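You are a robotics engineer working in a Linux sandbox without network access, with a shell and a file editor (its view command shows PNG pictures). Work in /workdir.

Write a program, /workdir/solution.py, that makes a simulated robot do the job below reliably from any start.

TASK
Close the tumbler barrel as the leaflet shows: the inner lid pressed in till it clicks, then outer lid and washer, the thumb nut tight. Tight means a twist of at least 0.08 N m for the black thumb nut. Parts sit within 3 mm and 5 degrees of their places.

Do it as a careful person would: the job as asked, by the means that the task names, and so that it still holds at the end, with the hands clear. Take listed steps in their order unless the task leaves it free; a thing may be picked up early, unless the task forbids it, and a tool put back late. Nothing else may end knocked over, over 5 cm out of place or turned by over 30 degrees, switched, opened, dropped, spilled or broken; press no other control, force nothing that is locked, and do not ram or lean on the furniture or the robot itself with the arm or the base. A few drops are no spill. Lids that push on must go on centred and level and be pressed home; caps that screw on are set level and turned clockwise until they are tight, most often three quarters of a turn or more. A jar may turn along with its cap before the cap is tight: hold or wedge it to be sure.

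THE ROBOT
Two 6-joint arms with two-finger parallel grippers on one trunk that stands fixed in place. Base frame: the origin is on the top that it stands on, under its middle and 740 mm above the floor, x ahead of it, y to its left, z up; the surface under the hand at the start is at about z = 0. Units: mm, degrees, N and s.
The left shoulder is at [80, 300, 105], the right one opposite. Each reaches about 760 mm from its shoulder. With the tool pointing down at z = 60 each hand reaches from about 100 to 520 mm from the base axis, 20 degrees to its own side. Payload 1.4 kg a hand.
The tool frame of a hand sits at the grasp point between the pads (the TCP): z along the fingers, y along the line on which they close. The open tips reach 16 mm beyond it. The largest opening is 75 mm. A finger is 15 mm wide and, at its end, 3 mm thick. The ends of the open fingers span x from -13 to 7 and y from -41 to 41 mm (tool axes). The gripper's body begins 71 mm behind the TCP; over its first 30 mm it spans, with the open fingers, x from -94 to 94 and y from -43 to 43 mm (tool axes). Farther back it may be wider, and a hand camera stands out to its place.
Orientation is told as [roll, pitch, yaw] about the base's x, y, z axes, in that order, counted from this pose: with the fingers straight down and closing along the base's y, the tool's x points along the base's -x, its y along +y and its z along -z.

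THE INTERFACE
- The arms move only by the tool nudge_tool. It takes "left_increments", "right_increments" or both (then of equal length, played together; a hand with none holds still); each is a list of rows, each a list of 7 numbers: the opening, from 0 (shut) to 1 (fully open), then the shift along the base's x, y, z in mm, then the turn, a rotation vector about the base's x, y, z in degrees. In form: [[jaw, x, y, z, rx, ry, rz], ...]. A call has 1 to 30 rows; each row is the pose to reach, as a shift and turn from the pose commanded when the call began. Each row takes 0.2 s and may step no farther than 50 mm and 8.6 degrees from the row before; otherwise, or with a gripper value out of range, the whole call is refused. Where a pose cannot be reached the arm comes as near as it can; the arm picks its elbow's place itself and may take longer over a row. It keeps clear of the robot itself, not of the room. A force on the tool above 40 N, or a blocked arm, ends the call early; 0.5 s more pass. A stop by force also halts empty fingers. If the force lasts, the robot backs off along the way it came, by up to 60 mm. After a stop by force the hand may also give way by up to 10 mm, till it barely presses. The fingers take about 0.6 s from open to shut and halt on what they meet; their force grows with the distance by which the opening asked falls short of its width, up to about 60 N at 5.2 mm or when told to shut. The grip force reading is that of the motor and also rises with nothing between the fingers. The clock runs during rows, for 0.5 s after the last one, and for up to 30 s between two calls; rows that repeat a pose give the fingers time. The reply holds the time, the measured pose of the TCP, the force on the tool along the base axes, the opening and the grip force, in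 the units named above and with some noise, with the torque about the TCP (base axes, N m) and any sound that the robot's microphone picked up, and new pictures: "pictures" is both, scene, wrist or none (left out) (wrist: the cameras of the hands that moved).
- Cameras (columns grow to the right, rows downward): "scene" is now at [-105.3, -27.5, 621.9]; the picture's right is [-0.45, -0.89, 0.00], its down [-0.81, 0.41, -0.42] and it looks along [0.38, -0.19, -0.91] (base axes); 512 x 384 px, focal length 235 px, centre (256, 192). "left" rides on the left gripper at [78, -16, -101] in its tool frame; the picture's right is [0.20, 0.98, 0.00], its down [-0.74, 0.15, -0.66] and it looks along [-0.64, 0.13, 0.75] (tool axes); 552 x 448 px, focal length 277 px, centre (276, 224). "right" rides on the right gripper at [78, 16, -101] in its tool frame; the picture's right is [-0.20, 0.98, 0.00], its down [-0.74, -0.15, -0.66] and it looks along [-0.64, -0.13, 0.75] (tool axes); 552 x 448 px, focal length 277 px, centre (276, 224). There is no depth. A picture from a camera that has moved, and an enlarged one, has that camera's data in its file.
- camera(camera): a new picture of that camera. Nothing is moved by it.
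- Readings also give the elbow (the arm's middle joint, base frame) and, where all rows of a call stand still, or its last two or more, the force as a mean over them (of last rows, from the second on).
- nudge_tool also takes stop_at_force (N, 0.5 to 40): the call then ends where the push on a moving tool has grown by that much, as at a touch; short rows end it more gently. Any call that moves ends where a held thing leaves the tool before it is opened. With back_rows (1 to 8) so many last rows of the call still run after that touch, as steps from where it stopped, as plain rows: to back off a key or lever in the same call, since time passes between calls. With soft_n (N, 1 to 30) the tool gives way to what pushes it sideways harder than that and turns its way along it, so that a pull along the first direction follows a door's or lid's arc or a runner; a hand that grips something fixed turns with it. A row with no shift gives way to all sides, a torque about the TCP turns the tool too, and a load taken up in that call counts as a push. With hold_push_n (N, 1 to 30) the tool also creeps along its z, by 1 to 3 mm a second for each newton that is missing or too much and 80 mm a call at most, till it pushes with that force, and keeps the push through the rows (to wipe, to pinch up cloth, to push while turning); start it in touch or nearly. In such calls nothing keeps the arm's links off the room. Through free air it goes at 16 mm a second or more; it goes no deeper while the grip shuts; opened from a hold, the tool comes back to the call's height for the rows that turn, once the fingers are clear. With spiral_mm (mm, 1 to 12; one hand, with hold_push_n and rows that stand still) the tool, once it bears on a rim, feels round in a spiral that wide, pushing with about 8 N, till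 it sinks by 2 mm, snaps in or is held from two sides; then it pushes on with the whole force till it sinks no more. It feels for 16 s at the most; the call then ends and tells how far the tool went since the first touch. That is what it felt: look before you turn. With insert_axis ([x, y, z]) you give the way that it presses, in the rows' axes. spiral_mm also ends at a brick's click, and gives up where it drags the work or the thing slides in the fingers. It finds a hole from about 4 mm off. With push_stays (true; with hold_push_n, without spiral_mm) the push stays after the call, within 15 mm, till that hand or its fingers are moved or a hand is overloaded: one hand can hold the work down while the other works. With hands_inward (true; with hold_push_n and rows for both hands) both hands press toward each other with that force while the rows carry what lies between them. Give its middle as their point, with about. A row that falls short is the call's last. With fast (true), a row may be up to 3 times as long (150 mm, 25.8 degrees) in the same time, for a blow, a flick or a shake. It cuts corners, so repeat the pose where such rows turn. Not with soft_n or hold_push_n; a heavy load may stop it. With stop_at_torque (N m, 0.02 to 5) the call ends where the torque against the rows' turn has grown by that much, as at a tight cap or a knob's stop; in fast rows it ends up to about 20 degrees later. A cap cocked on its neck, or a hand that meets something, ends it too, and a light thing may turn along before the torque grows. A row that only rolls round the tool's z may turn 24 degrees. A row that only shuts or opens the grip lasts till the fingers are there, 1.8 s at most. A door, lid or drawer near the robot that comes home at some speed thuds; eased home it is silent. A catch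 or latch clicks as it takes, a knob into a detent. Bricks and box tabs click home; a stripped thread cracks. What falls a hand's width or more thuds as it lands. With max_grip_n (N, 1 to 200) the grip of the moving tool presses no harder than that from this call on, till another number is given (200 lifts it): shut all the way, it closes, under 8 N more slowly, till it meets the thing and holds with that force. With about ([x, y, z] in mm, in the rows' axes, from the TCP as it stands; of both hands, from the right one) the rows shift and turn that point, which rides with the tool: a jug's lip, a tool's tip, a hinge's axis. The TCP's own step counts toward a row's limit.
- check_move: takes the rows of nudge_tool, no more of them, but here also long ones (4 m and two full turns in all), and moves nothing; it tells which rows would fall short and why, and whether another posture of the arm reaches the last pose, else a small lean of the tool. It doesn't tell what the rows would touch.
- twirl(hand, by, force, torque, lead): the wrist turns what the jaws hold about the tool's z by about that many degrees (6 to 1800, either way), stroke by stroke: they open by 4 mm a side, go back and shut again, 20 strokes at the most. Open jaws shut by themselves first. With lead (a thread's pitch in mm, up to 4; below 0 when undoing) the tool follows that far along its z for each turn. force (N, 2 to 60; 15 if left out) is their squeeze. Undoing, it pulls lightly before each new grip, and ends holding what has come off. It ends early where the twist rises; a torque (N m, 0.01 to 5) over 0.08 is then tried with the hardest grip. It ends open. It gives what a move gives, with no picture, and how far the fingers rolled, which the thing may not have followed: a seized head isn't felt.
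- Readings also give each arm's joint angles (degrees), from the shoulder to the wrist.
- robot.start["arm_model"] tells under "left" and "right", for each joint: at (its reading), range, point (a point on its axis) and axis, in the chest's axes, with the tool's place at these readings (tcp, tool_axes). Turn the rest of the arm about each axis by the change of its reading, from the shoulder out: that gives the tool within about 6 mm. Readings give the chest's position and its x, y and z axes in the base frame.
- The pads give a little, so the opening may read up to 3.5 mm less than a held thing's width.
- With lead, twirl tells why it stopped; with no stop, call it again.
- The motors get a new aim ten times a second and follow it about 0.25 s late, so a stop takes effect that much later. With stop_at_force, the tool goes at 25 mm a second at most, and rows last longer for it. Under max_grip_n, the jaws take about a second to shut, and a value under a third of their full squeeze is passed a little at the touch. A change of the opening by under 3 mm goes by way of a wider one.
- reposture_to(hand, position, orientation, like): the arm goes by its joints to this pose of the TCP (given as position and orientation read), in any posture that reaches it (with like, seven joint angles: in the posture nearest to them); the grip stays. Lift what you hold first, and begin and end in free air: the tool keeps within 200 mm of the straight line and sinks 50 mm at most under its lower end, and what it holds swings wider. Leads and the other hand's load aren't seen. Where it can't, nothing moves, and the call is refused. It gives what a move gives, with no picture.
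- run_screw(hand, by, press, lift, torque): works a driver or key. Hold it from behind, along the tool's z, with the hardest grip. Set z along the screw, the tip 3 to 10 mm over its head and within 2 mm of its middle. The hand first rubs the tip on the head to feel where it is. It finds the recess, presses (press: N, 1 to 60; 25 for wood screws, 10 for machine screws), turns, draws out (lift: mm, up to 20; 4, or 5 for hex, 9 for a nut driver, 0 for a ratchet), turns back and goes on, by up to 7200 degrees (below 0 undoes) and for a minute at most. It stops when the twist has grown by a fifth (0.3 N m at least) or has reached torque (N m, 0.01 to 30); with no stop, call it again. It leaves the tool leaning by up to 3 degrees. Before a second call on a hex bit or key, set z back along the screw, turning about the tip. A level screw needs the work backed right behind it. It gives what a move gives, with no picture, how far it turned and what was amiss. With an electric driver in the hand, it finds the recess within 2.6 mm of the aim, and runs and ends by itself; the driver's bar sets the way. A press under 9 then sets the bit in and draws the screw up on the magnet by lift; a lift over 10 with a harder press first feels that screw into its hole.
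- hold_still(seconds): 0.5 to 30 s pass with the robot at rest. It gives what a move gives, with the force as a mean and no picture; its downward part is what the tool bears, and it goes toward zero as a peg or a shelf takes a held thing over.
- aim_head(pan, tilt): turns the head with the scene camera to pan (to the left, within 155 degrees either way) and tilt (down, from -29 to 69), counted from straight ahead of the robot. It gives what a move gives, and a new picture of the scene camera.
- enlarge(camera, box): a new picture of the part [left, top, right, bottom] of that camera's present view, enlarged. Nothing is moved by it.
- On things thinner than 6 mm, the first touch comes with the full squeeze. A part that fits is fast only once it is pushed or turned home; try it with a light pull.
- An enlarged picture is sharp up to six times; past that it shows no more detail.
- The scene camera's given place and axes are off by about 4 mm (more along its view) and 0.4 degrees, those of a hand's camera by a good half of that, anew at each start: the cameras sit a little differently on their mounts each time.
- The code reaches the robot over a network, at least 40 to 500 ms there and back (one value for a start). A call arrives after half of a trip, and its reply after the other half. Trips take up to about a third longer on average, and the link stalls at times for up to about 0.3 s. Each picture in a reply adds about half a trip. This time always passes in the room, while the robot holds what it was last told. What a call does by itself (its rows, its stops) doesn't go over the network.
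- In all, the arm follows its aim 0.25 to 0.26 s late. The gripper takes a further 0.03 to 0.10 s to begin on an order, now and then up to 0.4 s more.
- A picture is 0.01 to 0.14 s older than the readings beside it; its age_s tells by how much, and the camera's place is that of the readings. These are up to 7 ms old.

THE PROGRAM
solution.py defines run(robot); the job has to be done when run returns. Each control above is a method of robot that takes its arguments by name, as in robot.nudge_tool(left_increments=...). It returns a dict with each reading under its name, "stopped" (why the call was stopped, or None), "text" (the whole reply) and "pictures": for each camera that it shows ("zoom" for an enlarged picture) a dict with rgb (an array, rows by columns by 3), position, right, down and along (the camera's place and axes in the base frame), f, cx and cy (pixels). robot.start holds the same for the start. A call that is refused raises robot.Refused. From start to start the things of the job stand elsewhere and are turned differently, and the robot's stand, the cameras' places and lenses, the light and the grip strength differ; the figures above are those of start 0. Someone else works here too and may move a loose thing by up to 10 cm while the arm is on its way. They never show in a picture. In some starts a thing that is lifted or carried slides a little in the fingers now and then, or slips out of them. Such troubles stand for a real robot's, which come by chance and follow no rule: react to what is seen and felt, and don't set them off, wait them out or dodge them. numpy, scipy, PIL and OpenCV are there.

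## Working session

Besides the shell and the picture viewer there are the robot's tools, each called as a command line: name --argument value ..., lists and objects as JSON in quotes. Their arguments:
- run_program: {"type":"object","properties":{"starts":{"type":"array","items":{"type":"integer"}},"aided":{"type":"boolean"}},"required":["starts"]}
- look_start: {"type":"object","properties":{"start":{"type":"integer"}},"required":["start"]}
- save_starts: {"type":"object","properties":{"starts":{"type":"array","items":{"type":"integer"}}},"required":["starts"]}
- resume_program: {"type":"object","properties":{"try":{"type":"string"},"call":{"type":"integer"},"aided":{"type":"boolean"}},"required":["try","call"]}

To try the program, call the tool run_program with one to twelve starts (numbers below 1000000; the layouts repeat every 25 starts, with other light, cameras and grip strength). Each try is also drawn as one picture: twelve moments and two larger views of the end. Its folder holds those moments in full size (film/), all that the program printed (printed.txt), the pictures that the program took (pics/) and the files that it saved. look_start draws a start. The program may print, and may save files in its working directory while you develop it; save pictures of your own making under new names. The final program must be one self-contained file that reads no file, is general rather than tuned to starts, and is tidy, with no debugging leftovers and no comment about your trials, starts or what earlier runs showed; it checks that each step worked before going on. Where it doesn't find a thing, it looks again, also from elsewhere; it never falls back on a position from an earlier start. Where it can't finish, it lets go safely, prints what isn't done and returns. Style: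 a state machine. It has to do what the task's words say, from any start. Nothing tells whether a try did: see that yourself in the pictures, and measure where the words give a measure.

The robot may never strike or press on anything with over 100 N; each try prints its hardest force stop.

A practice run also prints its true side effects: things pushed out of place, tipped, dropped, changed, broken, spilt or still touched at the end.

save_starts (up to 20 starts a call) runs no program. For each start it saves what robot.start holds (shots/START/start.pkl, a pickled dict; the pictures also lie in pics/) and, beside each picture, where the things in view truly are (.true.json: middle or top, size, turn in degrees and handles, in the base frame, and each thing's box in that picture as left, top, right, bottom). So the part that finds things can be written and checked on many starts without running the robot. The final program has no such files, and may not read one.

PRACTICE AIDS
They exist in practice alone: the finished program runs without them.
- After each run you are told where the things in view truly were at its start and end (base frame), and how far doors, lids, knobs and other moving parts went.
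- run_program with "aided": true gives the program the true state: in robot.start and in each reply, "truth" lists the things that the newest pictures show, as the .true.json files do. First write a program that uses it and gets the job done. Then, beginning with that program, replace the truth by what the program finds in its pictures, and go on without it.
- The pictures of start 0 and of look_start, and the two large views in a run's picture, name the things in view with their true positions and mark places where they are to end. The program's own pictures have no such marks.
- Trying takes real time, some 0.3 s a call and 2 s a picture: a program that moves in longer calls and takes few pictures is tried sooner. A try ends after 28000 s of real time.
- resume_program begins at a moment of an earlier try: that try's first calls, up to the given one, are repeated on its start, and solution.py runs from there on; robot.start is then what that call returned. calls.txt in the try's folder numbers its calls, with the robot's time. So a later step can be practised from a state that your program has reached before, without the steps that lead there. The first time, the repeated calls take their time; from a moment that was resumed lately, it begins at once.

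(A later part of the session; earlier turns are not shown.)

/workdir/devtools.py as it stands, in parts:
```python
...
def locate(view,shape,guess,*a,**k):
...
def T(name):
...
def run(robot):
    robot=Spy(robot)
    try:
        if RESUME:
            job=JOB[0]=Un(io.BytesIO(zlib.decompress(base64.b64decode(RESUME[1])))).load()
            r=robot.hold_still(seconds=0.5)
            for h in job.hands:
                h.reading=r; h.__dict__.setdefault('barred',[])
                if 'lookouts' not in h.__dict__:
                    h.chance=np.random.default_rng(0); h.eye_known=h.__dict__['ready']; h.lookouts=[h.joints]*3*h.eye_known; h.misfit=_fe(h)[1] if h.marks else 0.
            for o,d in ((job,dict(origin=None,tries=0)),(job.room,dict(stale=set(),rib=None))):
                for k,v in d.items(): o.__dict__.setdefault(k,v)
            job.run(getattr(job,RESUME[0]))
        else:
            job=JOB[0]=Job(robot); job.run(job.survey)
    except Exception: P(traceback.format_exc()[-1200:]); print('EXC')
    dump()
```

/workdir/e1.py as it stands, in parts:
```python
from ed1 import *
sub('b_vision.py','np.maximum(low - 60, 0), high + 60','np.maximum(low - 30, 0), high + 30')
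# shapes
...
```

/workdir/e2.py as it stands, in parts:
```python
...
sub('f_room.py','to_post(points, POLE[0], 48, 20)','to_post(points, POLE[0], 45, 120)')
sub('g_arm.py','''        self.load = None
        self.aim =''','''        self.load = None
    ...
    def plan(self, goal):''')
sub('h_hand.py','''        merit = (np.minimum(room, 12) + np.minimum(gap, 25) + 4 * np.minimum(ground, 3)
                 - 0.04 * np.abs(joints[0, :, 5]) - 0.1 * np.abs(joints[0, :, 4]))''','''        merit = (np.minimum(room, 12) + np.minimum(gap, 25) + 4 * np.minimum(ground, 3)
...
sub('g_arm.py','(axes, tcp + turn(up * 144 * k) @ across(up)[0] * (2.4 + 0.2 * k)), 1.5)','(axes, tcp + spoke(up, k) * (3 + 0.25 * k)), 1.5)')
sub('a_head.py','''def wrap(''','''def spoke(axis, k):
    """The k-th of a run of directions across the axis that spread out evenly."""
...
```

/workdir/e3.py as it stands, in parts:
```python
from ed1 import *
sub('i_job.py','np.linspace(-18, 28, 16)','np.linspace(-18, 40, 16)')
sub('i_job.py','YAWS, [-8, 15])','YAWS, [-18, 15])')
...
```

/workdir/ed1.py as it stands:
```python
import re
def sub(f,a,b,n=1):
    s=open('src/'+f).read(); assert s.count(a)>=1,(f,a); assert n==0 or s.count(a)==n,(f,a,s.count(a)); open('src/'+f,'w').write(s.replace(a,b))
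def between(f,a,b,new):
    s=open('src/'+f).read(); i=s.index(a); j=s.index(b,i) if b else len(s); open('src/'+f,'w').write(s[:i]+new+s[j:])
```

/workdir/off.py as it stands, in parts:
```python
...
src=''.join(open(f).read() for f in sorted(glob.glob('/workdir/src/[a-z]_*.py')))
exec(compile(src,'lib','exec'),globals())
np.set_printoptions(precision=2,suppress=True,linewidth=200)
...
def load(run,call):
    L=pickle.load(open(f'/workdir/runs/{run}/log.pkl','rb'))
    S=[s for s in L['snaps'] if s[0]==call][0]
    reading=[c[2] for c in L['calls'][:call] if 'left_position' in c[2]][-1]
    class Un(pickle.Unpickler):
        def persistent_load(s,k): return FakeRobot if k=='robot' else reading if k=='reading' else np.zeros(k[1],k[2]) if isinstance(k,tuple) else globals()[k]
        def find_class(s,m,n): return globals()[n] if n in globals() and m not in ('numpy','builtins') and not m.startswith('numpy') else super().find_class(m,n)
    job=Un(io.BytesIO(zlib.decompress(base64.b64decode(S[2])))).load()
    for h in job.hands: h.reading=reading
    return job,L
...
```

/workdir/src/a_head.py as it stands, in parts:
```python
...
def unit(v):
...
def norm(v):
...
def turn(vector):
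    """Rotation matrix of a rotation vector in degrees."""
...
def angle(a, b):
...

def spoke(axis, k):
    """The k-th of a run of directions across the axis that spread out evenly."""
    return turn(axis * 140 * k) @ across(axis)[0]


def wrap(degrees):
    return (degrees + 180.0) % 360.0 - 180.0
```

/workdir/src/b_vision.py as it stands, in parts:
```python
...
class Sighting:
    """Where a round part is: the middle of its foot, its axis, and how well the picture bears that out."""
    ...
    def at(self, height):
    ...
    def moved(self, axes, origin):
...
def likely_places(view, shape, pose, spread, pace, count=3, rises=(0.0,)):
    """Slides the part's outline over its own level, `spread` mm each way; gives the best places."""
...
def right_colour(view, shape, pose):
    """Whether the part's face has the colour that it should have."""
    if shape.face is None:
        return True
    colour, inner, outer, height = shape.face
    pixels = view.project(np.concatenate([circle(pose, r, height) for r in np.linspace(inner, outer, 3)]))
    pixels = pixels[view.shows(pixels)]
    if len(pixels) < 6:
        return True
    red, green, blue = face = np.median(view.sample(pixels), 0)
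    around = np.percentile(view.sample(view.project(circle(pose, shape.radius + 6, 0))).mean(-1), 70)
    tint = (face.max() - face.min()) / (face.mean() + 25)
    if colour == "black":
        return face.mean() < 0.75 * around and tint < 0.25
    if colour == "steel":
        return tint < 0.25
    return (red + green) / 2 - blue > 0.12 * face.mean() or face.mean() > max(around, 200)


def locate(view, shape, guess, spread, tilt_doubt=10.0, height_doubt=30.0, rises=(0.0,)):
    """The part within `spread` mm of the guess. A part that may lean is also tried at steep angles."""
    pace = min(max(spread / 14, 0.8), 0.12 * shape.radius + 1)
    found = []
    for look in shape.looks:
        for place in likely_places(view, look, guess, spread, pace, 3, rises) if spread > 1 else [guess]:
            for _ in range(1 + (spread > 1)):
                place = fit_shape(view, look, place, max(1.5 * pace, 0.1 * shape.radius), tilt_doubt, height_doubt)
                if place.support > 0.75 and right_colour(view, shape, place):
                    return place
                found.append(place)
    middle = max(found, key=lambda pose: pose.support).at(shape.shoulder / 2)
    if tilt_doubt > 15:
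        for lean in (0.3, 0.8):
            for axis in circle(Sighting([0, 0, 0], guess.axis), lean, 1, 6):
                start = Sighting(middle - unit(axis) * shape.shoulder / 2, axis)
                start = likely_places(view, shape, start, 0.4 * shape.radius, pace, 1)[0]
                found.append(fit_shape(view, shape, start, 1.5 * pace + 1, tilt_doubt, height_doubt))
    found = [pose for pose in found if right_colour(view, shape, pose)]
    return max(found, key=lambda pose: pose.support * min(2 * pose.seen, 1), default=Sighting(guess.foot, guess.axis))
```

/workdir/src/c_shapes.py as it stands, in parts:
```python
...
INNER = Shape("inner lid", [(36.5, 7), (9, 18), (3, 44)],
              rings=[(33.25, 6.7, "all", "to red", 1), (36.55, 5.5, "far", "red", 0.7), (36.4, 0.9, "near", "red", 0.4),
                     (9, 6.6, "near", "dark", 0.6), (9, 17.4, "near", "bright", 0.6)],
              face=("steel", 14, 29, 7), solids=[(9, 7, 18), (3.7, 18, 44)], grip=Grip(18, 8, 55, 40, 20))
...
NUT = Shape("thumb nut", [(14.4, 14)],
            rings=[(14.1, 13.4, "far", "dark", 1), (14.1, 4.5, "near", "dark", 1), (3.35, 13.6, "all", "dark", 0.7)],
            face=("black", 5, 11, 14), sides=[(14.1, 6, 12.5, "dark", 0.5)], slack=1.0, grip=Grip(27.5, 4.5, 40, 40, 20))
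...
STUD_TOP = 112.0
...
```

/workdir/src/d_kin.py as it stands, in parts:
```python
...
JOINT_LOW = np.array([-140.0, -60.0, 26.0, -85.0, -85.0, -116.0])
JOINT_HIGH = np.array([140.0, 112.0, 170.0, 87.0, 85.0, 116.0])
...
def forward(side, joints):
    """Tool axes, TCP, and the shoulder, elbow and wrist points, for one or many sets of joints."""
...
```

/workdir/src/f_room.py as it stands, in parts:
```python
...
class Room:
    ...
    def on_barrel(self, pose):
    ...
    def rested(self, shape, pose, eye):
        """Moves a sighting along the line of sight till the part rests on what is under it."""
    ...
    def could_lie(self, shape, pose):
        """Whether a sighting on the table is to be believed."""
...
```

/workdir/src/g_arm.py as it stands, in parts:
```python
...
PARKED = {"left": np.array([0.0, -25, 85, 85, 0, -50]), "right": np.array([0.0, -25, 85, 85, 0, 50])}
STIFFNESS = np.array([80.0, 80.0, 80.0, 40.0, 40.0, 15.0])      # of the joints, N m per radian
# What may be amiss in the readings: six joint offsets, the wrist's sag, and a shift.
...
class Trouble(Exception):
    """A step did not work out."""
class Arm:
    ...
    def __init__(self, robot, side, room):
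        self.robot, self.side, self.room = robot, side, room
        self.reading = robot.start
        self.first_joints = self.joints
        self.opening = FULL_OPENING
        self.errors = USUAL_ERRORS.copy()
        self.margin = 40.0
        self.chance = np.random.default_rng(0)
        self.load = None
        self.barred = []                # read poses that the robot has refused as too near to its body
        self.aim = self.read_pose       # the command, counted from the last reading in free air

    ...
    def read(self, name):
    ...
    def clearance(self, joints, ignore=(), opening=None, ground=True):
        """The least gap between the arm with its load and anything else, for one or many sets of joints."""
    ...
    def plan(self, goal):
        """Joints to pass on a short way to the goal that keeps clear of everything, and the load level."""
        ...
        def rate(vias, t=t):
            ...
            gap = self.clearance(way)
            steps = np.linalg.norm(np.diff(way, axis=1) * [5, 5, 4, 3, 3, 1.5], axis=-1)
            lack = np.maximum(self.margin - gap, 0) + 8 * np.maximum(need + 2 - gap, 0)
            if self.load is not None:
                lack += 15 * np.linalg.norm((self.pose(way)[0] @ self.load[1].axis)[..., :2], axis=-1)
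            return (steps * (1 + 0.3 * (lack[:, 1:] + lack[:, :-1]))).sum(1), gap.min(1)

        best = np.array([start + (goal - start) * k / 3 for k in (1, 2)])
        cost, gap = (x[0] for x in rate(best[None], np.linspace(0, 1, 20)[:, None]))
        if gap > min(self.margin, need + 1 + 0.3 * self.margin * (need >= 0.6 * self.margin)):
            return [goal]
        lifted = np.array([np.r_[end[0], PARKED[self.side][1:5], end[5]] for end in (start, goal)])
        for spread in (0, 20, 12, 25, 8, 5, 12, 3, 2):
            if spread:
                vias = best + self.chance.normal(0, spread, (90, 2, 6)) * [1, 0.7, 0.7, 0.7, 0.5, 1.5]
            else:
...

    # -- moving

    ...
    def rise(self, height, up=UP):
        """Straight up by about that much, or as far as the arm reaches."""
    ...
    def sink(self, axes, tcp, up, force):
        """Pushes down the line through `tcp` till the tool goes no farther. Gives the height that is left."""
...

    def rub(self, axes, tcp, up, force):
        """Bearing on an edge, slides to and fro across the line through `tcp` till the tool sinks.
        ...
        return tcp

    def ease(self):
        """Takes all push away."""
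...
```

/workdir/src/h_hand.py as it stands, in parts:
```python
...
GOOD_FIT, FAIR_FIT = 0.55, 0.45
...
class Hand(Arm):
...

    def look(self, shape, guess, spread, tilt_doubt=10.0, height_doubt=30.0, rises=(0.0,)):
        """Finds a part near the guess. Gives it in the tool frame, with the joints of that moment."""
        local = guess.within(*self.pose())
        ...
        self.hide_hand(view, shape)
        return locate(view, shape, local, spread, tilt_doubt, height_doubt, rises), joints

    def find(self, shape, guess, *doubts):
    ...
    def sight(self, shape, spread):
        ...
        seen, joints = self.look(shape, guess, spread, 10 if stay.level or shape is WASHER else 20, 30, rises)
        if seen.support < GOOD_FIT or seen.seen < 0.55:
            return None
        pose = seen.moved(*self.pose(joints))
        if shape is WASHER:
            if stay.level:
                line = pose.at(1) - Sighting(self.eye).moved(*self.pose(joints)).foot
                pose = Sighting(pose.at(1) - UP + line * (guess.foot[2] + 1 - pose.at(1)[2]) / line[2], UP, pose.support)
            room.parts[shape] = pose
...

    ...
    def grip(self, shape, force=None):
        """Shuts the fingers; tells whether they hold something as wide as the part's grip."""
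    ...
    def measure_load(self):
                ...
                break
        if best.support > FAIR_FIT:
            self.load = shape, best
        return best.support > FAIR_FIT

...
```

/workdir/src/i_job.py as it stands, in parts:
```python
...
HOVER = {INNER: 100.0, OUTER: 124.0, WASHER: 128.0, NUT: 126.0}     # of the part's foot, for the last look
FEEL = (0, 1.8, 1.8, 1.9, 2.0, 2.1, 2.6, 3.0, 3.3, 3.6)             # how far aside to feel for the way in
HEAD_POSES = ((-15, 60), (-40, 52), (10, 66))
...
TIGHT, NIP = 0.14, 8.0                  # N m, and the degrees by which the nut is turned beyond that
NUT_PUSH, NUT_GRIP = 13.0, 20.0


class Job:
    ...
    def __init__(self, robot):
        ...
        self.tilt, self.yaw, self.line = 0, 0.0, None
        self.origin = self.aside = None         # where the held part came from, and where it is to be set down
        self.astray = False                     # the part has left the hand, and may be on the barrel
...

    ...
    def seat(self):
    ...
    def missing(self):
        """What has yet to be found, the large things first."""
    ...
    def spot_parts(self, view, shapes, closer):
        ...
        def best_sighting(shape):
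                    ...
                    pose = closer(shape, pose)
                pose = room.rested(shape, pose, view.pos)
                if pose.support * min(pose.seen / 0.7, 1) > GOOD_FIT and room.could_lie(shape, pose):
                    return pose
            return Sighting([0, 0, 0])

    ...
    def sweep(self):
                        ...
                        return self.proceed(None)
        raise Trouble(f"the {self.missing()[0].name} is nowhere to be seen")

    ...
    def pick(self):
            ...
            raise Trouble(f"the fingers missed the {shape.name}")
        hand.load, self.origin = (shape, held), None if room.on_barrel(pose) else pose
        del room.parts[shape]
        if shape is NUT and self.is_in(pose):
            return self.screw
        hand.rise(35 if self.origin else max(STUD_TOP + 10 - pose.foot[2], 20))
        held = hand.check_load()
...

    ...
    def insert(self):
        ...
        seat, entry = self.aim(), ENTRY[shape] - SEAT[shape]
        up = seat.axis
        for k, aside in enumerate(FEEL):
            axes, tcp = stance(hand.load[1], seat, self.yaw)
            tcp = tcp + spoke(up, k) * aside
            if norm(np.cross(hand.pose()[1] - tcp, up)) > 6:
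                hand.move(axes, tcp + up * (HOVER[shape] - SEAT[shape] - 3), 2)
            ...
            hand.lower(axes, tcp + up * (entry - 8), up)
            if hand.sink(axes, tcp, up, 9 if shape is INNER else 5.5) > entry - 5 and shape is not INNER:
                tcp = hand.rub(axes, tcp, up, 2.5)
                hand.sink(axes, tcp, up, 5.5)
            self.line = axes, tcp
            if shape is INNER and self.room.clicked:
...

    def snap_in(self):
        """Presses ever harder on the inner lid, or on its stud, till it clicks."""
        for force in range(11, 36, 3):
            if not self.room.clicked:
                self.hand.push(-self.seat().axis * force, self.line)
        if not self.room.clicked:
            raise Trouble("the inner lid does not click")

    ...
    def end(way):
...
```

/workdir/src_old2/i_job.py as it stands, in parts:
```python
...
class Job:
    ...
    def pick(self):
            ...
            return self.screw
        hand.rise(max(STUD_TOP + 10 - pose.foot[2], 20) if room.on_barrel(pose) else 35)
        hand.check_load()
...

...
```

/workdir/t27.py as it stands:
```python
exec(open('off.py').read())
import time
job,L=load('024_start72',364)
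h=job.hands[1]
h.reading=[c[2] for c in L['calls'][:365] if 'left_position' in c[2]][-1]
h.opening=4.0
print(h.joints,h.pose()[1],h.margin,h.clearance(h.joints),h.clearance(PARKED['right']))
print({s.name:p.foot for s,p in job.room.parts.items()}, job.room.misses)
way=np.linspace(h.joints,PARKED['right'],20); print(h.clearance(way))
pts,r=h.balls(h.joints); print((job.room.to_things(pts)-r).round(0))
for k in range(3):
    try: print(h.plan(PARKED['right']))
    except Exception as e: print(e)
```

```bash
cd /workdir && cat > t28.py <<'EOF'
import pickle,sys,re,numpy as np
run,part=sys.argv[1:3]
name={'INNER':'inner lid','OUTER':'outer lid','WASHER':'brass washer','NUT':'black thumb nut'}[part]
L=pickle.load(open(f'runs/{run}/log.pkl','rb')); on=False; n=0
for l in open(f'runs/{run}/log.txt'):
    if '== carry '+part in l: on=True
    if on and re.search('== (screw|let_go|press|recover)',l): break
    if on:
        c=int(l[1:l.index(']')]); tr={t['name']:t for k in L['calls'][:c] for t in k[2].get('truth') or []}
        t=tr.get(name); b=tr.get('tumbler barrel')
        if 'sunk' in l or 'rubbed' in l:
            n+=1
            if n>4: continue
        if n>4 and 'lowered' not in l: continue
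        print(l.strip()[:150],'| true',t and (np.array(t['centre'])-[*b['centre'][:2],0]).tolist(),t and t['tilt'])
EOF
python3 t28.py 024_start70 NUT; python3 t28.py 024_start95 OUTER; python3 t28.py 024_start95 NUT
```

```text
[172] == carry NUT left t=232 | true [-123.0, -150.0, 42.0] 1
[174]  look 37 NUT foot [-0.41  0.4  19.55] off [-0.07  0.17  0.1 ] tilt 0.7 sup 0.89 seen 0.73 at [199.89 267.42 137.08] | true [5.0, 20.0, 147.0] 7
[175]  look 38 WITH_OUTER foot [  0.09 -34.54 156.  ] off [-0.03  0.82  1.14] tilt 0.5 sup 0.76 seen 0.89 at [191.06 246.62  -1.95] | true [5.0, 20.0, 147.0] 7
[177]  look 39 NUT foot [-0.35  0.39 19.48] off [ 0.06 -0.   -0.07] tilt 0.1 sup 0.88 seen 0.73 at [203.97 243.59 126.1 ] | true [10.0, -2.0, 136.0] 1
[177] == insert NUT left t=240 | true [10.0, -2.0, 136.0] 1
[178]  look 40 WITH_OUTER foot [ 15.64  -2.15 147.58] off [ 0.79 -2.87  1.04] tilt 0.7 sup 0.75 seen 0.88 at [189.64 245.17  -2.22] | true [10.0, -2.0, 136.0] 1
[179]  look 41 STUD_TIP foot [11.95 -2.51 34.76] off [-1.2   0.15  0.02] tilt 0.0 sup 0.51 seen 1.00 at [191.72 245.65 110.64] | true [10.0, -2.0, 136.0] 1
[187] lowered, left 5.8 tcp [189.81 245.62 127.97] roll 3 F [0.5 0.4 7.6] M [-0.03 -0.02 -0.02] w 26.0 | true [-3.0, -1.0, 119.0] 2
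[188] sunk, left 15.2 tcp [189.81 245.73 128.29] roll 3 F [-0.8  1.3  5.8] M [-0.03 -0.07 -0.03] w 26.0 | true [-3.0, -1.0, 119.0] 1
[198] rubbed [0. 0. 0.] tcp [187.94 246.29 128.41] roll 3 F [2.3 0.3 4.7] M [ 0.03  0.   -0.02] w 26.0 | true [-4.0, 0.0, 119.0] 2
[199] sunk, left 15.2 tcp [188.66 247.19 128.32] roll 3 F [-0.9  0.1  6.5] M [-0.02 -0.09 -0.01] w 26.0 | true [-4.0, 0.0, 119.0] 1
[200]  look 42 NUT foot [-0.2   0.19 19.26] off [ 0.14 -0.21 -0.22] tilt 0.9 sup 0.89 seen 0.73 at [188.94 246.87 109.06] | true [-4.0, 0.0, 119.0] 1
[215] lowered, left 6.2 tcp [188.69 247.33 128.14] roll 3 F [0.5 0.5 7.7] M [ 0.   -0.01 -0.04] w 26.0 | true [-4.0, 1.0, 119.0] 2
[216] sunk, left 15.3 tcp [188.25 247.36 128.2 ] roll 4 F [-0.8  2.3  3. ] M [-0.02 -0.1  -0.08] w 26.0 | true [-4.0, 1.0, 119.0] 2
[239] lowered, left 6.3 tcp [190.15 244.06 128.18] roll 4 F [ 2.1 -0.5  7.9] M [ 0.04  0.   -0.03] w 26.0 | true [-3.0, -2.0, 119.0] 1
[263] lowered, left 6.3 tcp [190.88 247.54 128.08] roll 3 F [ 0.9 -0.1  6.1] M [0.01 0.01 0.  ] w 26.0 | true [-2.0, 1.0, 119.0] 1
[289] lowered, left 6.3 tcp [189.17 245.55 128.03] roll 4 F [ 0.4 -0.1  8. ] M [ 0.05 -0.03 -0.03] w 26.0 | true [-4.0, -1.0, 119.0] 2
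[317] lowered, left -0.1 tcp [192.54 245.54 121.79] roll 3 F [0.5 0.  2.1] M [0.04 0.08 0.03] w 26.0 | true [-1.0, -1.0, 112.0] 1
[109] == carry OUTER left t=160 | true [-10.0, -379.0, 55.0] 0
[111]  look 19 OUTER foot [ 1.81 -0.06 23.95] off [ 0.03 -0.01 -0.05] tilt 0.2 sup 0.77 seen 0.85 at [224.84 296.33 133.3 ] | true [33.0, 57.0, 144.0] 9
[112]  look 20 WITH_INNER foot [  5.42 -88.46 146.21] off [1.38 2.06 1.26] tilt 1.3 sup 0.93 seen 0.80 at [188.93 237.48  -0.94] | true [33.0, 57.0, 144.0] 9
[114]  look 21 OUTER foot [ 1.78 -0.08 24.04] off [-0.02 -0.02  0.09] tilt 0.1 sup 0.78 seen 0.85 at [188.83 239.14 125.22] | true [-3.0, 3.0, 136.0] 1
[114] == insert OUTER left t=169 | true [-3.0, 3.0, 136.0] 1
[115]  look 22 WITH_INNER foot [ -1.43  -4.06 149.21] off [ 0.75 -0.93 -0.  ] tilt 0.0 sup 0.44 seen 0.32 at [189.08 235.59  -0.  ] | true [-3.0, 3.0, 136.0] 1
[125] lowered, left 6.4 tcp [190.65 233.81 120.6 ] roll -1 F [ 1.1 -1.5  6.9] M [0.04 0.02 0.  ] w 26.0 | true [-2.0, -1.0, 108.0] 1
[126] sunk, left 21.2 tcp [190.47 233.63 120.4 ] roll -1 F [0.1 0.5 6.4] M [ 0.01  0.03 -0.02] w 26.0 | true [-2.0, -1.0, 108.0] 1
[136] rubbed [0. 0. 0.] tcp [188.7  234.22 120.7 ] roll -1 F [2.2 0.7 3.9] M [ 0.    0.05 -0.07] w 26.0 | true [-4.0, 0.0, 108.0] 2
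[138] sunk, left 20.9 tcp [189.19 235.04 120.17] roll -1 F [-2.2 -0.3  6.6] M [ 0.03 -0.06  0.05] w 26.0 | true [-4.0, 0.0, 107.0] 1
[139]  look 23 OUTER foot [ 1.79 -0.07 24.06] off [0.01 0.01 0.02] tilt 0.1 sup 0.78 seen 0.84 at [187.55 236.01  96.11] | true [-4.0, 0.0, 107.0] 1
[150] lowered, left 6.1 tcp [188.72 235.13 120.31] roll -1 F [ 0.8 -0.1  6.6] M [0.01 0.08 0.03] w 26.0 | true [-4.0, 0.0, 107.0] 2
[151] sunk, left 20.9 tcp [188.63 235.22 120.13] roll -1 F [0.  0.5 5.5] M [-0.01  0.02 -0.01] w 26.0 | true [-4.0, 0.0, 107.0] 2
[174] lowered, left 6.4 tcp [190.8  232.23 120.64] roll -0 F [ 0.9 -0.9  7.8] M [0.04 0.01 0.03] w 26.0 | true [-2.0, -3.0, 108.0] 2
[201] lowered, left -0.4 tcp [191.44 235.28 113.85] roll -1 F [ 1.2 -0.6  1.2] M [-0.02  0.08  0.04] w 26.0 | true [-1.0, 0.0, 101.0] 1
[278] == carry NUT left t=380 | true [-122.0, -151.0, 42.0] 1
[280]  look 46 NUT foot [-0.55  0.09 19.76] off [-0.25  0.1   0.1 ] tilt 1.0 sup 0.87 seen 0.75 at [196.81 255.95 136.49] | true [5.0, 19.0, 146.0] 5
[281]  look 47 WITH_OUTER foot [  0.56 -32.47 156.08] off [-0.18  1.    1.22] tilt 0.6 sup 0.77 seen 0.88 at [189.6  237.1   -2.21] | true [5.0, 19.0, 146.0] 5
[283]  look 48 NUT foot [-0.46  0.07 19.77] off [ 0.09 -0.02  0.01] tilt 0.6 sup 0.86 seen 0.76 at [202.25 232.45 124.89] | true [11.0, -3.0, 135.0] 0
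[283] == insert NUT left t=389 | true [11.0, -3.0, 135.0] 0
[284]  look 49 WITH_OUTER foot [  9.85  -4.82 147.17] off [ 0.56 -1.39  0.8 ] tilt 0.7 sup 0.81 seen 0.87 at [188.82 235.64  -2.27] | true [11.0, -3.0, 135.0] 0
[285]  look 50 STUD_TIP foot [11.79 -4.64 33.96] off [-0.16 -0.73 -0.01] tilt 0.0 sup 0.48 seen 1.00 at [189.06 234.74 110.95] | true [11.0, -3.0, 135.0] 0
[297] lowered, left 6.0 tcp [188.99 235.43 128.77] roll -0 F [ 1.7 -0.9  7.7] M [0.03 0.01 0.01] w 26.7 | true [-2.0, -1.0, 119.0] 1
[298] sunk, left 14.9 tcp [188.64 235.63 128.63] roll -1 F [-0.6 -0.8  6.3] M [ 0.02 -0.06  0.02] w 26.7 | true [-2.0, -1.0, 119.0] 1
[308] rubbed [0. 0. 0.] tcp [187.1  235.64 129.13] roll -0 F [ 2.4 -0.5  4.2] M [ 0.03  0.02 -0.05] w 26.6 | true [-3.0, 0.0, 119.0] 1
[309] sunk, left 15.0 tcp [187.62 236.24 128.72] roll -1 F [-1.2  0.3  6.1] M [-0.01 -0.12  0.04] w 26.6 | true [-3.0, 0.0, 119.0] 1
[310]  look 51 NUT foot [-0.26  0.03 19.56] off [ 0.2  -0.04 -0.21] tilt 0.3 sup 0.86 seen 0.76 at [187.83 236.31 109.17] | true [-3.0, 0.0, 119.0] 1
[326] lowered, left 6.5 tcp [187.61 236.7  129.04] roll -1 F [ 1.2 -0.9  5.2] M [ 0.06 -0.01  0.03] w 26.6 | true [-3.0, 1.0, 119.0] 1
[327] sunk, left 15.3 tcp [187.33 236.62 128.84] roll -1 F [-0.5  0.   4.7] M [-0.01 -0.07  0.02] w 26.6 | true [-3.0, 1.0, 119.0] 1
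[352] lowered, left 6.5 tcp [189.66 233.84 128.89] roll -0 F [ 1.1 -1.4  7.5] M [ 0.04 -0.03  0.  ] w 26.6 | true [-1.0, -2.0, 119.0] 1
[378] lowered, left -0.4 tcp [190.4  236.54 122.18] roll -1 F [-0.5 -0.3  1.6] M [0.04 0.02 0.02] w 26.6 | true [0.0, 0.0, 112.0] 1
```

```bash
cd /workdir && grep -h "rubbed" runs/01[0-9]_*/log.txt runs/02*/log.txt | awk '{ if ($0 ~ /\[0\. 0\. 0\.\]/) z++; else n++ } END {print "rub no:",z," yes:",n}'; python3 st.py 018 | cut -c1-330; cat > t29.py <<'EOF'
# error of the first aim: true offset of the part at the first touch / entry, in the tool frame (x toward camera)
import pickle,glob,re,numpy as np
from scipy.spatial.transform import Rotation as R
for f in sorted(glob.glob('runs/024_*/log.pkl')+glob.glob('runs/018_*/log.pkl')):
    L=pickle.load(open(f,'rb')); txt=open(f.replace('.pkl','.txt')).read(); out=[]
    for m in re.finditer(r'\[(\d+)\] == insert (\w+) (\w+).*?\[(\d+)\] lowered',txt,re.S):
        name={'INNER':'inner lid','OUTER':'outer lid','WASHER':'brass washer','NUT':'black thumb nut'}[m[2]]
        ent={'INNER':80,'OUTER':97,'WASHER':112,'NUT':112}[m[2]]
        d=[]
        for c in L['calls'][int(m[1]):int(m[4])]:
            tr={t['name']:t for t in c[2].get('truth') or []}
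            if name in tr and 'tumbler barrel' in tr and m[3]+'_orientation' in c[2] and ent+.5<=tr[name]['foot_top_z'][0]<ent+5:
                A=R.from_euler('xyz',c[2][m[3]+'_orientation'],degrees=True).as_matrix()@np.diag([-1,1,-1.])
                d.append((A.T@np.r_[np.array(tr[name]['centre'][:2])-tr['tumbler barrel']['centre'][:2],0])[:2])
        tip=re.search(r'STUD_TIP.*?off \[(.*?)\].*sup ([\d.]+)',m[0])
        out.append(f"{m[2][:3]}{m[3][0]} "+('(%.1f,%.1f)'%tuple(np.mean(d[-2:],0)) if d else '?')+(f' s{tip[2]}' if tip else ''))
    print(f[5:16],' '.join(out))
EOF
python3 t29.py
```

```text
rub no: 13  yes: 2
start43 INNr: 9.4 11.0 10.7 0.3 snap OUTr: 0.3 WASr: 3.2 NUTr: 4.7 T T <finish> t=600 [382]
start46 INNr: 0.5 snap STOP(row 4 (right hand): the held thing left the tool; the commanded pose) !the right arm was stopped: stopped in row 4 (rig! <search_barrel> OUTr: -1.7 WASr: 2.6 NUTr: 5.6 T T T <finish> t=597 [406]
start49 INNr: 1.1 snap OUTr: 6.8 WASr: -0.4 NUTr: 4.7 T T <finish> t=634 [312]
start63 !the right arm fell short! <set_aside> INNr: 0.3 snap OUTr: 8.1 WASr: 2.9 !the washer does not sit where it belongs! <search_barrel> NUTr: 5.1 T T T <finish> t=604 [373]
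start66 INNl: -1.1 snap <set_aside> OUTl: 3.5 WASl: 2.6 NUTl: 3.8 T T <finish> t=684 [381]
start67 INNl: -0.1 snap OUTl: 4.6 WASl: 2.4 NUTl: 5.4 T T <finish> t=553 [345]
start69 INNr: -0.3 snap <set_aside> OUTr: 5.5 WASr: 4.4 NUTr: 5.1 T T <finish> t=650 [390]
start70 INNl: 8.2 10.0 -0.6 snap OUTl: -2.5 WASl: 3.3 !the left arm was held up! !the left arm was held up! !the left arm was held up! !the thumb nut hangs by the very fingertips! <set_aside> !the fingers do not get down beside the thumb nut! !the left arm was held up! !the thumb nut hangs by the very fingertips! <set_aside> !th
start72 INNr: -0.1 snap !the outer lid hangs by the very fingertips! <set_aside> !the outer lid cannot be brought to the barrel! !the outer lid cannot be brought to the barrel! <sweep> !the outer lid is not where it was! <sweep> !the outer lid is not where it was! <sweep> !the outer lid is not where it was! <sweep> !the outer li
start73 INNl: -0.6 snap OUTr: 23.2 rub -0.1 WASl: 4.9 NUTl: 4.4 T T T <finish> t=617 [383]
start76 INNl: -2.2 snap OUTr: 23.4 rub -0.1 WASl: 4.7 NUTl: 4.4 T T <finish> t=644 [396]
start79 !the inner lid is not where it was! INNl: 9.1 9.6 8.0 -1.1 snap <set_aside> OUTl: -2.0 WASl: 17.5 rub 17.5 17.9 rub 17.6 6.7 NUTl: 4.5 T T <finish> t=767 [553]
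018_start43 INNr (-0.2,-1.1) OUTr (-0.8,0.6) WASr (0.6,0.8) s0.64 NUTr (0.4,0.6) s0.44
018_start46 INNr (-0.3,0.9) OUTr (1.1,-0.8) WASr (2.1,-1.4) s0.57 NUTr (1.8,-0.3) s0.54
018_start49 INNr (-0.8,1.2) OUTr (-1.3,1.3) WASr (0.5,-0.1) s0.60 NUTr (-0.2,1.1) s0.50
018_start63 INNr (0.5,0.2) OUTr (0.5,0.2) WASr (0.0,0.0) s0.62 NUTr (0.6,1.3) s0.60
018_start66 INNl (0.8,-0.6) OUTl (0.6,0.8) WASl (0.0,0.0) s0.59 NUTl (2.2,-0.3) s0.63
018_start67 INNl (1.1,0.9) OUTl (-0.3,-1.0) WASl (1.9,-0.6) s0.57 NUTl (1.0,-0.1) s0.49
018_start69 INNr (0.7,-0.7) OUTr (-0.7,-0.7) WASr (-1.4,-0.2) s0.57 NUTr (0.7,-0.0) s0.48
018_start70 INNl (1.4,-0.4) OUTl (0.9,-0.5) WASl (1.1,-0.1) s0.51
018_start72 INNr (-0.4,-0.3)
018_start73 INNl (0.7,-0.7) OUTr (0.9,2.0) WASl (2.1,-0.8) s0.57 NUTl (0.3,-0.4) s0.48
018_start76 INNl (0.4,0.3) OUTr (0.8,1.8) WASl (-0.4,-1.8) s0.54 NUTl (-0.0,-1.4) s0.53
018_start79 INNl (1.4,0.2) OUTl (2.2,-0.4) WASl (1.2,-0.9) s0.53 NUTl (0.5,-1.0) s0.45
024_start63 INNr (1.2,1.0) INNr (0.5,0.8) OUTr (-0.6,1.0) WASr (0.0,0.0) s0.64 NUTr (0.5,2.2) s0.42
024_start70 INNl (1.4,-0.4) OUTl (2.0,-0.5) WASl (2.4,-0.8) s0.48 NUTl (2.6,-1.6) s0.51
024_start72 INNr (-0.7,0.1)
024_start73 INNl (0.0,0.0) OUTr (0.9,-0.5) WASl (0.0,0.0) s0.61 NUTl (-0.6,-0.8) s0.21
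024_start94 INNr (0.7,-1.4) OUTr (-0.0,-1.4) WASr (-0.4,0.3) s0.63 NUTr (-1.1,0.4) s0.55
024_start95 INNl (0.8,-1.6) OUTl (2.1,-2.3) WASl (1.8,-0.8) s0.48 NUTl (0.8,-1.6) s0.48
024_start96 INNr (-0.5,1.4) OUTr (0.8,1.0) WASr (-0.8,0.8) s0.54 NUTr (2.8,1.0) s0.47
024_start97 INNr (-0.7,0.7) OUTr (0.5,-0.9) WASr (1.5,0.5) s0.60 NUTr (-0.1,0.7) s0.57
```

```bash
cd /workdir && cp -r src src_old4 && cat > e4.py <<'EOF'
from ed1 import *
# feeling for the way in
sub('i_job.py','FEEL = (0, 1.8, 1.8, 1.9, 2.0, 2.1, 2.6, 3.0, 3.3, 3.6)             # how far aside to feel for the way in',
 'FEEL = np.r_[0, np.linspace(1.8, 2.2, 5), np.linspace(3.2, 5, 12)]  # how far aside to feel for the way in')
sub('i_job.py','''            if hand.sink(axes, tcp, up, 9 if shape is INNER else 5.5) > entry - 5 and shape is not INNER:
                tcp = hand.rub(axes, tcp, up, 2.5)
                hand.sink(axes, tcp, up, 5.5)
''','''            hand.sink(axes, tcp, up, 9 if shape is INNER else 5.5)
''')
between('g_arm.py','    def rub(','    def ease(','')
sub('i_job.py','''        up = seat.axis
        for k, aside in enumerate(FEEL):
''','''        up = seat.axis
        if shape is NUT:
            hand.grip(NUT, NUT_EASY)
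        for k, aside in enumerate(FEEL):
''')
sub('i_job.py','tcp = tcp + spoke(up, k) * aside','tcp = tcp + turn(up * 140 * k) @ np.cross(axes[:, 1], up) * aside')
between('a_head.py','def spoke(','def wrap(','')
sub('i_job.py','NUT_PUSH, NUT_GRIP = 13.0, 20.0','NUT_PUSH, NUT_GRIP = 13.0, 20.0\nNUT_EASY = 12.0                         # a grip that lets the nut line up with the stud')
# the inner lid has popped out
sub('i_job.py','''            if not self.room.clicked:
                hand.grip(NUT)
                self.snap_in()
''','''            if stroke > 2 and not self.room.clicked:    # the inner lid has come loose: the nut serves as its handle
                hand.grip(NUT)
                hand.rise(7, up)
                self.snap_in()
''')
# held parts
sub('h_hand.py','''        if best.support > FAIR_FIT:
            self.load = shape, best
''','''        if shape is NUT:                        # the pads square it up, better than its outline tells
            best = Sighting(best.at(9) - 9 * unit(best.axis * [1, 0, 1]), best.axis * [1, 0, 1], best.support)
        if best.support > FAIR_FIT:
            self.load = shape, best
''')
sub('h_hand.py','''        return locate(view, shape, local, spread, tilt_doubt, height_doubt, rises), joints
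''','''        in_hand = self.load is not None and self.load[0] is shape
        return locate(view, shape, local, spread, tilt_doubt, height_doubt, rises, any_colour=in_hand), joints
''')
sub('b_vision.py','height_doubt=30.0, rises=(0.0,)):\n    """The part within','height_doubt=30.0, rises=(0.0,), any_colour=False):\n    """The part within')
sub('b_vision.py','in likely_places(view, look, guess, spread, pace, 3, rises) if spread > 1 else [guess]:','in (likely_places(view, look, guess, spread, pace, 3, rises) if spread > 1 else []) + [guess]:')
sub('b_vision.py','place.support > 0.75 and right_colour(view, shape, place):','place.support > 0.75 and (any_colour or right_colour(view, shape, place)):')
sub('b_vision.py','if right_colour(view, shape, pose)]','if any_colour or right_colour(view, shape, pose)]')
sub('b_vision.py','''        return tint < 0.25
''','''        return tint < 0.4
''')
sub('h_hand.py','''        if seen.support < GOOD_FIT or seen.seen < 0.55:
            return None
        pose = seen.moved(*self.pose(joints))
''','''        pose = seen.moved(*self.pose(joints))
        expected = norm(pose.foot - guess.foot) < 4 and angle(pose.axis, guess.axis) < 3
        if seen.support < (FAIR_FIT if expected else GOOD_FIT) or seen.seen < 0.55:
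            return None
''')
# setting back only where it lay flat
sub('i_job.py','''        hand.load, self.origin = (shape, held), None if room.on_barrel(pose) else pose
''','''        hand.load, self.origin = (shape, held), pose if room.stays[shape].level else None
''')
sub('i_job.py','hand.rise(35 if self.origin else max(STUD_TOP + 10 - pose.foot[2], 20))','hand.rise(max(STUD_TOP + 10 - pose.foot[2], 20) if room.on_barrel(pose) else 35)')
sub('i_job.py','# where the held part came from, and where it is to be set down','# where the held part lay flat, and where it is to be set down')
sub('i_job.py','''        raise Trouble(f"the {self.missing()[0].name} is nowhere''','''        self.room.misses.clear()
        raise Trouble(f"the {self.missing()[0].name} is nowhere''')
# things that do not rest on the table are not parts
sub('i_job.py','''                pose = room.rested(shape, pose, view.pos)
                if pose.support * min(pose.seen / 0.7, 1) > GOOD_FIT and room.could_lie(shape, pose):
                    return pose
''','''                rested = room.rested(shape, pose, view.pos)
                if (pose.support * min(pose.seen / 0.7, 1) > GOOD_FIT and room.could_lie(shape, rested)
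                        and norm(rested.foot - pose.foot) < 0.3 * norm(rested.foot - view.pos)):
                    return rested
''')
# planner
between('g_arm.py','        lifted = np.array(','    # -- moving','''        ends = np.array([start, goal])
        lifted = np.array([np.r_[end[0], PARKED[self.side][1:5], end[5]] for end in ends])
        for attempt in range(6):
            seeds = self.chance.uniform(JOINT_LOW, JOINT_HIGH, (90, 2, 6)) if attempt else lifted
            vias = np.concatenate([ends + (seeds - ends) * self.chance.random((90, 2, 1)), [best, self.vias[::-1]]])
            for spread in (20, 12, 25, 8, 5, 12, 3, 2, 0):
                best = vias[rate(vias)[0].argmin()]
                scatter = self.chance.normal(0, spread, (90, 2, 6)) * [1, 0.7, 0.7, 0.7, 0.5, 1.5]
                vias = np.clip(np.concatenate([best + scatter, [best]]), JOINT_LOW + 1, JOINT_HIGH - 1)
            if rate(best[None], np.linspace(0, 1, 30)[:, None])[1][0] >= need:
                self.vias = best
                return [*best, goal]
            best = lifted
        raise Trouble(f"the {self.side} arm has no free way")

''')
sub('g_arm.py','''        cost, gap = (x[0] for x in rate(best[None], np.linspace(0, 1, 20)[:, None]))
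''','''        gap = rate(best[None], np.linspace(0, 1, 20)[:, None])[1][0]
''')
sub('g_arm.py','''        self.barred = []  ''','''        self.vias = np.array([PARKED[side]] * 2)        # the joints by which it last went round something
        self.barred = []  ''')
EOF
python3 e4.py && sed -i '/^_rub=Arm.rub/,/^Arm.rub=rub/d' devtools.py && sed -i "s/h.reading=r; h.__dict__.setdefault('barred',\[\])/h.reading=r; h.__dict__.setdefault('barred',[]); h.__dict__.setdefault('vias',np.array([PARKED[h.side]]*2))/" devtools.py && sed -i "s/    for h in job.hands: h.reading=reading/    for h in job.hands: h.reading=reading; h.__dict__.setdefault('vias',np.array([PARKED[h.side]]*2))/" off.py && sed -i 's/try: print(h.plan(PARKED\[.right.\]))/try: t=time.time(); h.vias=np.array([PARKED["right"]]*2); print(h.plan(PARKED["right"]),time.time()-t)/' t27.py && python3 t27.py | tail -4; python3 - <<'EOF'
import numpy as np
F=np.r_[0, np.linspace(1.8, 2.2, 5), np.linspace(3.2, 5, 12)]; a=np.radians(140*np.arange(len(F))); P=np.c_[F*np.cos(a),F*np.sin(a)]
for r in (2,2.5,3,3.5,4,4.5,5):
    t=np.linspace(0,6.28,200); d=np.linalg.norm(np.c_[r*np.cos(t),r*np.sin(t)][:,None]-P,axis=2); print(r,d.min(1).max().round(2),(d.min(1)<1.6).mean())
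EOF
sed -n '/def plan/,/# -- moving/p' src/g_arm.py
```

```text
[-60.  -7.  57.  88.  42.  42.  26.  44.  87. 138.  60.  57.  56.  57.  86. 108.  70. 107.  68.  71.  78.  85. 110. 129. 101. 133. 105. 116. 135. 144.  82.  52.  17.]
the right arm has no free way
the right arm has no free way
the right arm has no free way
2 1.38 1.0
2.5 1.53 1.0
3 1.51 1.0
3.5 1.61 0.995
4 1.91 0.955
4.5 2.24 0.92
5 2.48 0.725
    def plan(self, goal):
        """Joints to pass on a short way to the goal that keeps clear of everything, and the load level."""
        start = self.joints
        need = min(0.6 * self.margin, self.clearance(np.array([start, goal])).min() - 3)
        t = np.linspace(0, 1, 10)[:, None]

        def rate(vias, t=t):
            ends = np.concatenate([np.tile(start, (len(vias), 1, 1)), vias, np.tile(goal, (len(vias), 1, 1))], 1)
            way = (ends[:, :-1, None] * (1 - t) + ends[:, 1:, None] * t).reshape(len(vias), -1, 6)
            gap = self.clearance(way)
            steps = np.linalg.norm(np.diff(way, axis=1) * [5, 5, 4, 3, 3, 1.5], axis=-1)
            lack = np.maximum(self.margin - gap, 0) + 8 * np.maximum(need + 2 - gap, 0)
            if self.load is not None:
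                lack += 15 * np.linalg.norm((self.pose(way)[0] @ self.load[1].axis)[..., :2], axis=-1)
            return (steps * (1 + 0.3 * (lack[:, 1:] + lack[:, :-1]))).sum(1), gap.min(1)

        best = np.array([start + (goal - start) * k / 3 for k in (1, 2)])
        gap = rate(best[None], np.linspace(0, 1, 20)[:, None])[1][0]
        if gap > min(self.margin, need + 1 + 0.3 * self.margin * (need >= 0.6 * self.margin)):
            return [goal]
        ends = np.array([start, goal])
        lifted = np.array([np.r_[end[0], PARKED[self.side][1:5], end[5]] for end in ends])
        for attempt in range(6):
            seeds = self.chance.uniform(JOINT_LOW, JOINT_HIGH, (90, 2, 6)) if attempt else lifted
            vias = np.concatenate([ends + (seeds - ends) * self.chance.random((90, 2, 1)), [best, self.vias[::-1]]])
            for spread in (20, 12, 25, 8, 5, 12, 3, 2, 0):
                best = vias[rate(vias)[0].argmin()]
                scatter = self.chance.normal(0, spread, (90, 2, 6)) * [1, 0.7, 0.7, 0.7, 0.5, 1.5]
                vias = np.clip(np.concatenate([best + scatter, [best]]), JOINT_LOW + 1, JOINT_HIGH - 1)
            if rate(best[None], np.linspace(0, 1, 30)[:, None])[1][0] >= need:
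                self.vias = best
                return [*best, goal]
            best = lifted
        raise Trouble(f"the {self.side} arm has no free way")

    # -- moving
```

```bash
cd /workdir && cat > t27.py <<'EOF'
exec(open('off.py').read().replace("exec(compile(src","src=src.replace('            if rate(best[None], np.linspace(0, 1, 30)','            print(best.round(0).tolist(),rate(best[None]),rate(best[None], np.linspace(0, 1, 30)[:, None]),need)\\n            if rate(best[None], np.linspace(0, 1, 30)')\nexec(compile(src"))
job,L=load('024_start72',364)
h=job.hands[1]
for i in range(355,365):
    r=L['calls'][i][2]
    if 'left_position' in r: h.reading=r; print(i,h.joints,h.pose()[1],h.clearance(h.joints))
h.opening=4.0
try: h.plan(PARKED['right'])
except Exception as e: print(e)
EOF
python3 t27.py
```

```text
355 [ 73.38 -25.8  124.39  69.29  22.49  67.66] [ 100.94 -124.87  117.69] 49.362202934055304
361 [ 73.08 -25.94 124.5   69.34  22.83  67.75] [ 100.75 -125.35  117.67] 48.80517453077498
362 [130.14  52.95  61.01  83.85 -41.99  50.  ] [-74.66  89.74  66.44] 15.466770645451078
364 [130.03  53.29  60.84  84.14 -42.13  50.45] [-73.65  90.31  65.48] 16.848032725488906
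[[127.0, 43.0, 73.0, 80.0, -27.0, 94.0], [-99.0, -59.0, 70.0, 80.0, 2.0, 46.0]] (array([15216.78]), array([-4.06])) (array([38884.55]), array([-51.05])) 10.799999999999999
[[139.0, 43.0, 60.0, 74.0, -74.0, 93.0], [-32.0, -30.0, 41.0, 43.0, -45.0, 56.0]] (array([25701.37]), array([-28.29])) (array([33759.49]), array([-53.78])) 10.799999999999999
[[139.0, 42.0, 74.0, 74.0, -59.0, 78.0], [-37.0, -39.0, 49.0, 75.0, -6.0, 1.0]] (array([25312.56]), array([-26.26])) (array([34637.61]), array([-53.03])) 10.799999999999999
[[44.0, -25.0, 33.0, 75.0, -42.0, 62.0], [34.0, -29.0, 112.0, 80.0, 4.0, 78.0]] (array([35310.56]), array([-40.51])) (array([38862.17]), array([-58.14])) 10.799999999999999
[[44.0, -28.0, 36.0, 74.0, -9.0, 43.0], [22.0, -20.0, 106.0, 70.0, -4.0, 81.0]] (array([35316.94]), array([-38.15])) (array([39731.91]), array([-56.65])) 10.799999999999999
[[44.0, -29.0, 41.0, 70.0, -26.0, 24.0], [10.0, -2.0, 76.0, 61.0, -15.0, 68.0]] (array([35131.14]), array([-38.08])) (array([39640.34]), array([-56.63])) 10.799999999999999
the right arm has no free way
```

```bash
cd /workdir && cat > e5.py <<'EOF'
from ed1 import *
between('g_arm.py','    def plan(','    # -- moving','''    def plan(self, goal):
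        """Joints to pass on a short way to the goal that keeps clear of everything, and the load level."""
        start = self.joints
        ends = np.array([start, goal])
        need = min(0.6 * self.margin, self.clearance(ends).min() - 3)

        def rate(vias, count):
            """The cost and the least gap of each way, from so many samples of its three legs."""
            t = np.linspace(0, 1, count)[:, None]
            corners = np.concatenate([np.tile(start, (len(vias), 1, 1)), vias, np.tile(goal, (len(vias), 1, 1))], 1)
            way = (corners[:, :-1, None] * (1 - t) + corners[:, 1:, None] * t).reshape(len(vias), -1, 6)
            gap = self.clearance(way)
            steps = np.linalg.norm(np.diff(way, axis=1) * [5, 5, 4, 3, 3, 1.5], axis=-1)
            lack = np.maximum(self.margin - gap, 0) + 8 * np.maximum(need + 2 - gap, 0)
            if self.load is not None:
                lack += 15 * np.linalg.norm((self.pose(way)[0] @ self.load[1].axis)[..., :2], axis=-1)
            cost = (steps * (1 + 0.3 * (lack[:, 1:] + lack[:, :-1]))).sum(1)
            return cost + 500 * np.maximum(need + 1 - gap.min(1), 0), gap.min(1)

        best = np.linspace(start, goal, 4)[1:3]
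        if rate(best[None], 20)[1][0] > min(self.margin, need + 1 + 0.3 * self.margin * (need >= 0.6 * self.margin)):
            return [goal]
        for retreat, count in ((PARKED[self.side], 10), (FOLDED, 20), (PARKED[self.side], 30), (FOLDED, 30)):
            drawn_in = (retreat - ends) * [0, 1, 1, 1, 1, 0] * self.chance.random((90, 2, 1))
            vias = np.concatenate([ends + drawn_in, [best, self.vias[::-1]]])
            for spread in (20, 12, 25, 8, 5, 12, 3, 2, 0):
                best = vias[rate(vias, count)[0].argmin()]
                scatter = self.chance.normal(0, spread, (90, 2, 6)) * [1, 0.7, 0.7, 0.7, 0.5, 1.5]
                vias = np.clip(np.concatenate([best + scatter, [best]]), JOINT_LOW + 1, JOINT_HIGH - 1)
            if rate(best[None], 30)[1][0] >= need:
                self.vias = best
                return [*best, goal]
        raise Trouble(f"the {self.side} arm has no free way")

''')
sub('g_arm.py','STIFFNESS = ','FOLDED = np.array([0.0, -55, 120, 85, 0, 0])\nSTIFFNESS = ')
EOF
python3 e5.py; cat > t27.py <<'EOF'
exec(open('off.py').read())
import time
job,L=load('024_start72',364)
h=job.hands[1]; h.opening=4.0
h.reading=L['calls'][364][2]; far=h.joints
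print(forward('right',FOLDED)[1],[h.clearance(FOLDED+[b,0,0,0,0,0]).round() for b in range(0,141,20)],[h.clearance(PARKED['right']+[b,0,0,0,0,0]).round() for b in range(0,141,20)])
def go(goal):
    t=time.time()
    try: print(np.round(h.plan(goal)[:2]).tolist(),round(time.time()-t,1))
    except Exception as e: print(e,round(time.time()-t,1))
for k in range(3):
    h.vias=np.array([PARKED['right']]*2); h.reading=L['calls'][364][2]; go(PARKED['right'])
for k in range(3):
    h.reading=L['calls'][361][2]; go(far)
    h.reading=L['calls'][364][2]; go(PARKED['right'])
EOF
python3 t27.py
```

```text
[ 142.49 -300.    184.24] [np.float64(26.0), np.float64(25.0), np.float64(23.0), np.float64(21.0), np.float64(19.0), np.float64(16.0), np.float64(14.0), np.float64(12.0)] [np.float64(101.0), np.float64(101.0), np.float64(101.0), np.float64(101.0), np.float64(101.0), np.float64(96.0), np.float64(79.0), np.float64(101.0)]
the right arm has no free way 10.4
the right arm has no free way 10.4
the right arm has no free way 11.6
the right arm has no free way 11.9
the right arm has no free way 12.4
the right arm has no free way 10.2
the right arm has no free way 12.5
the right arm has no free way 11.7
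the right arm has no free way 11.2
```

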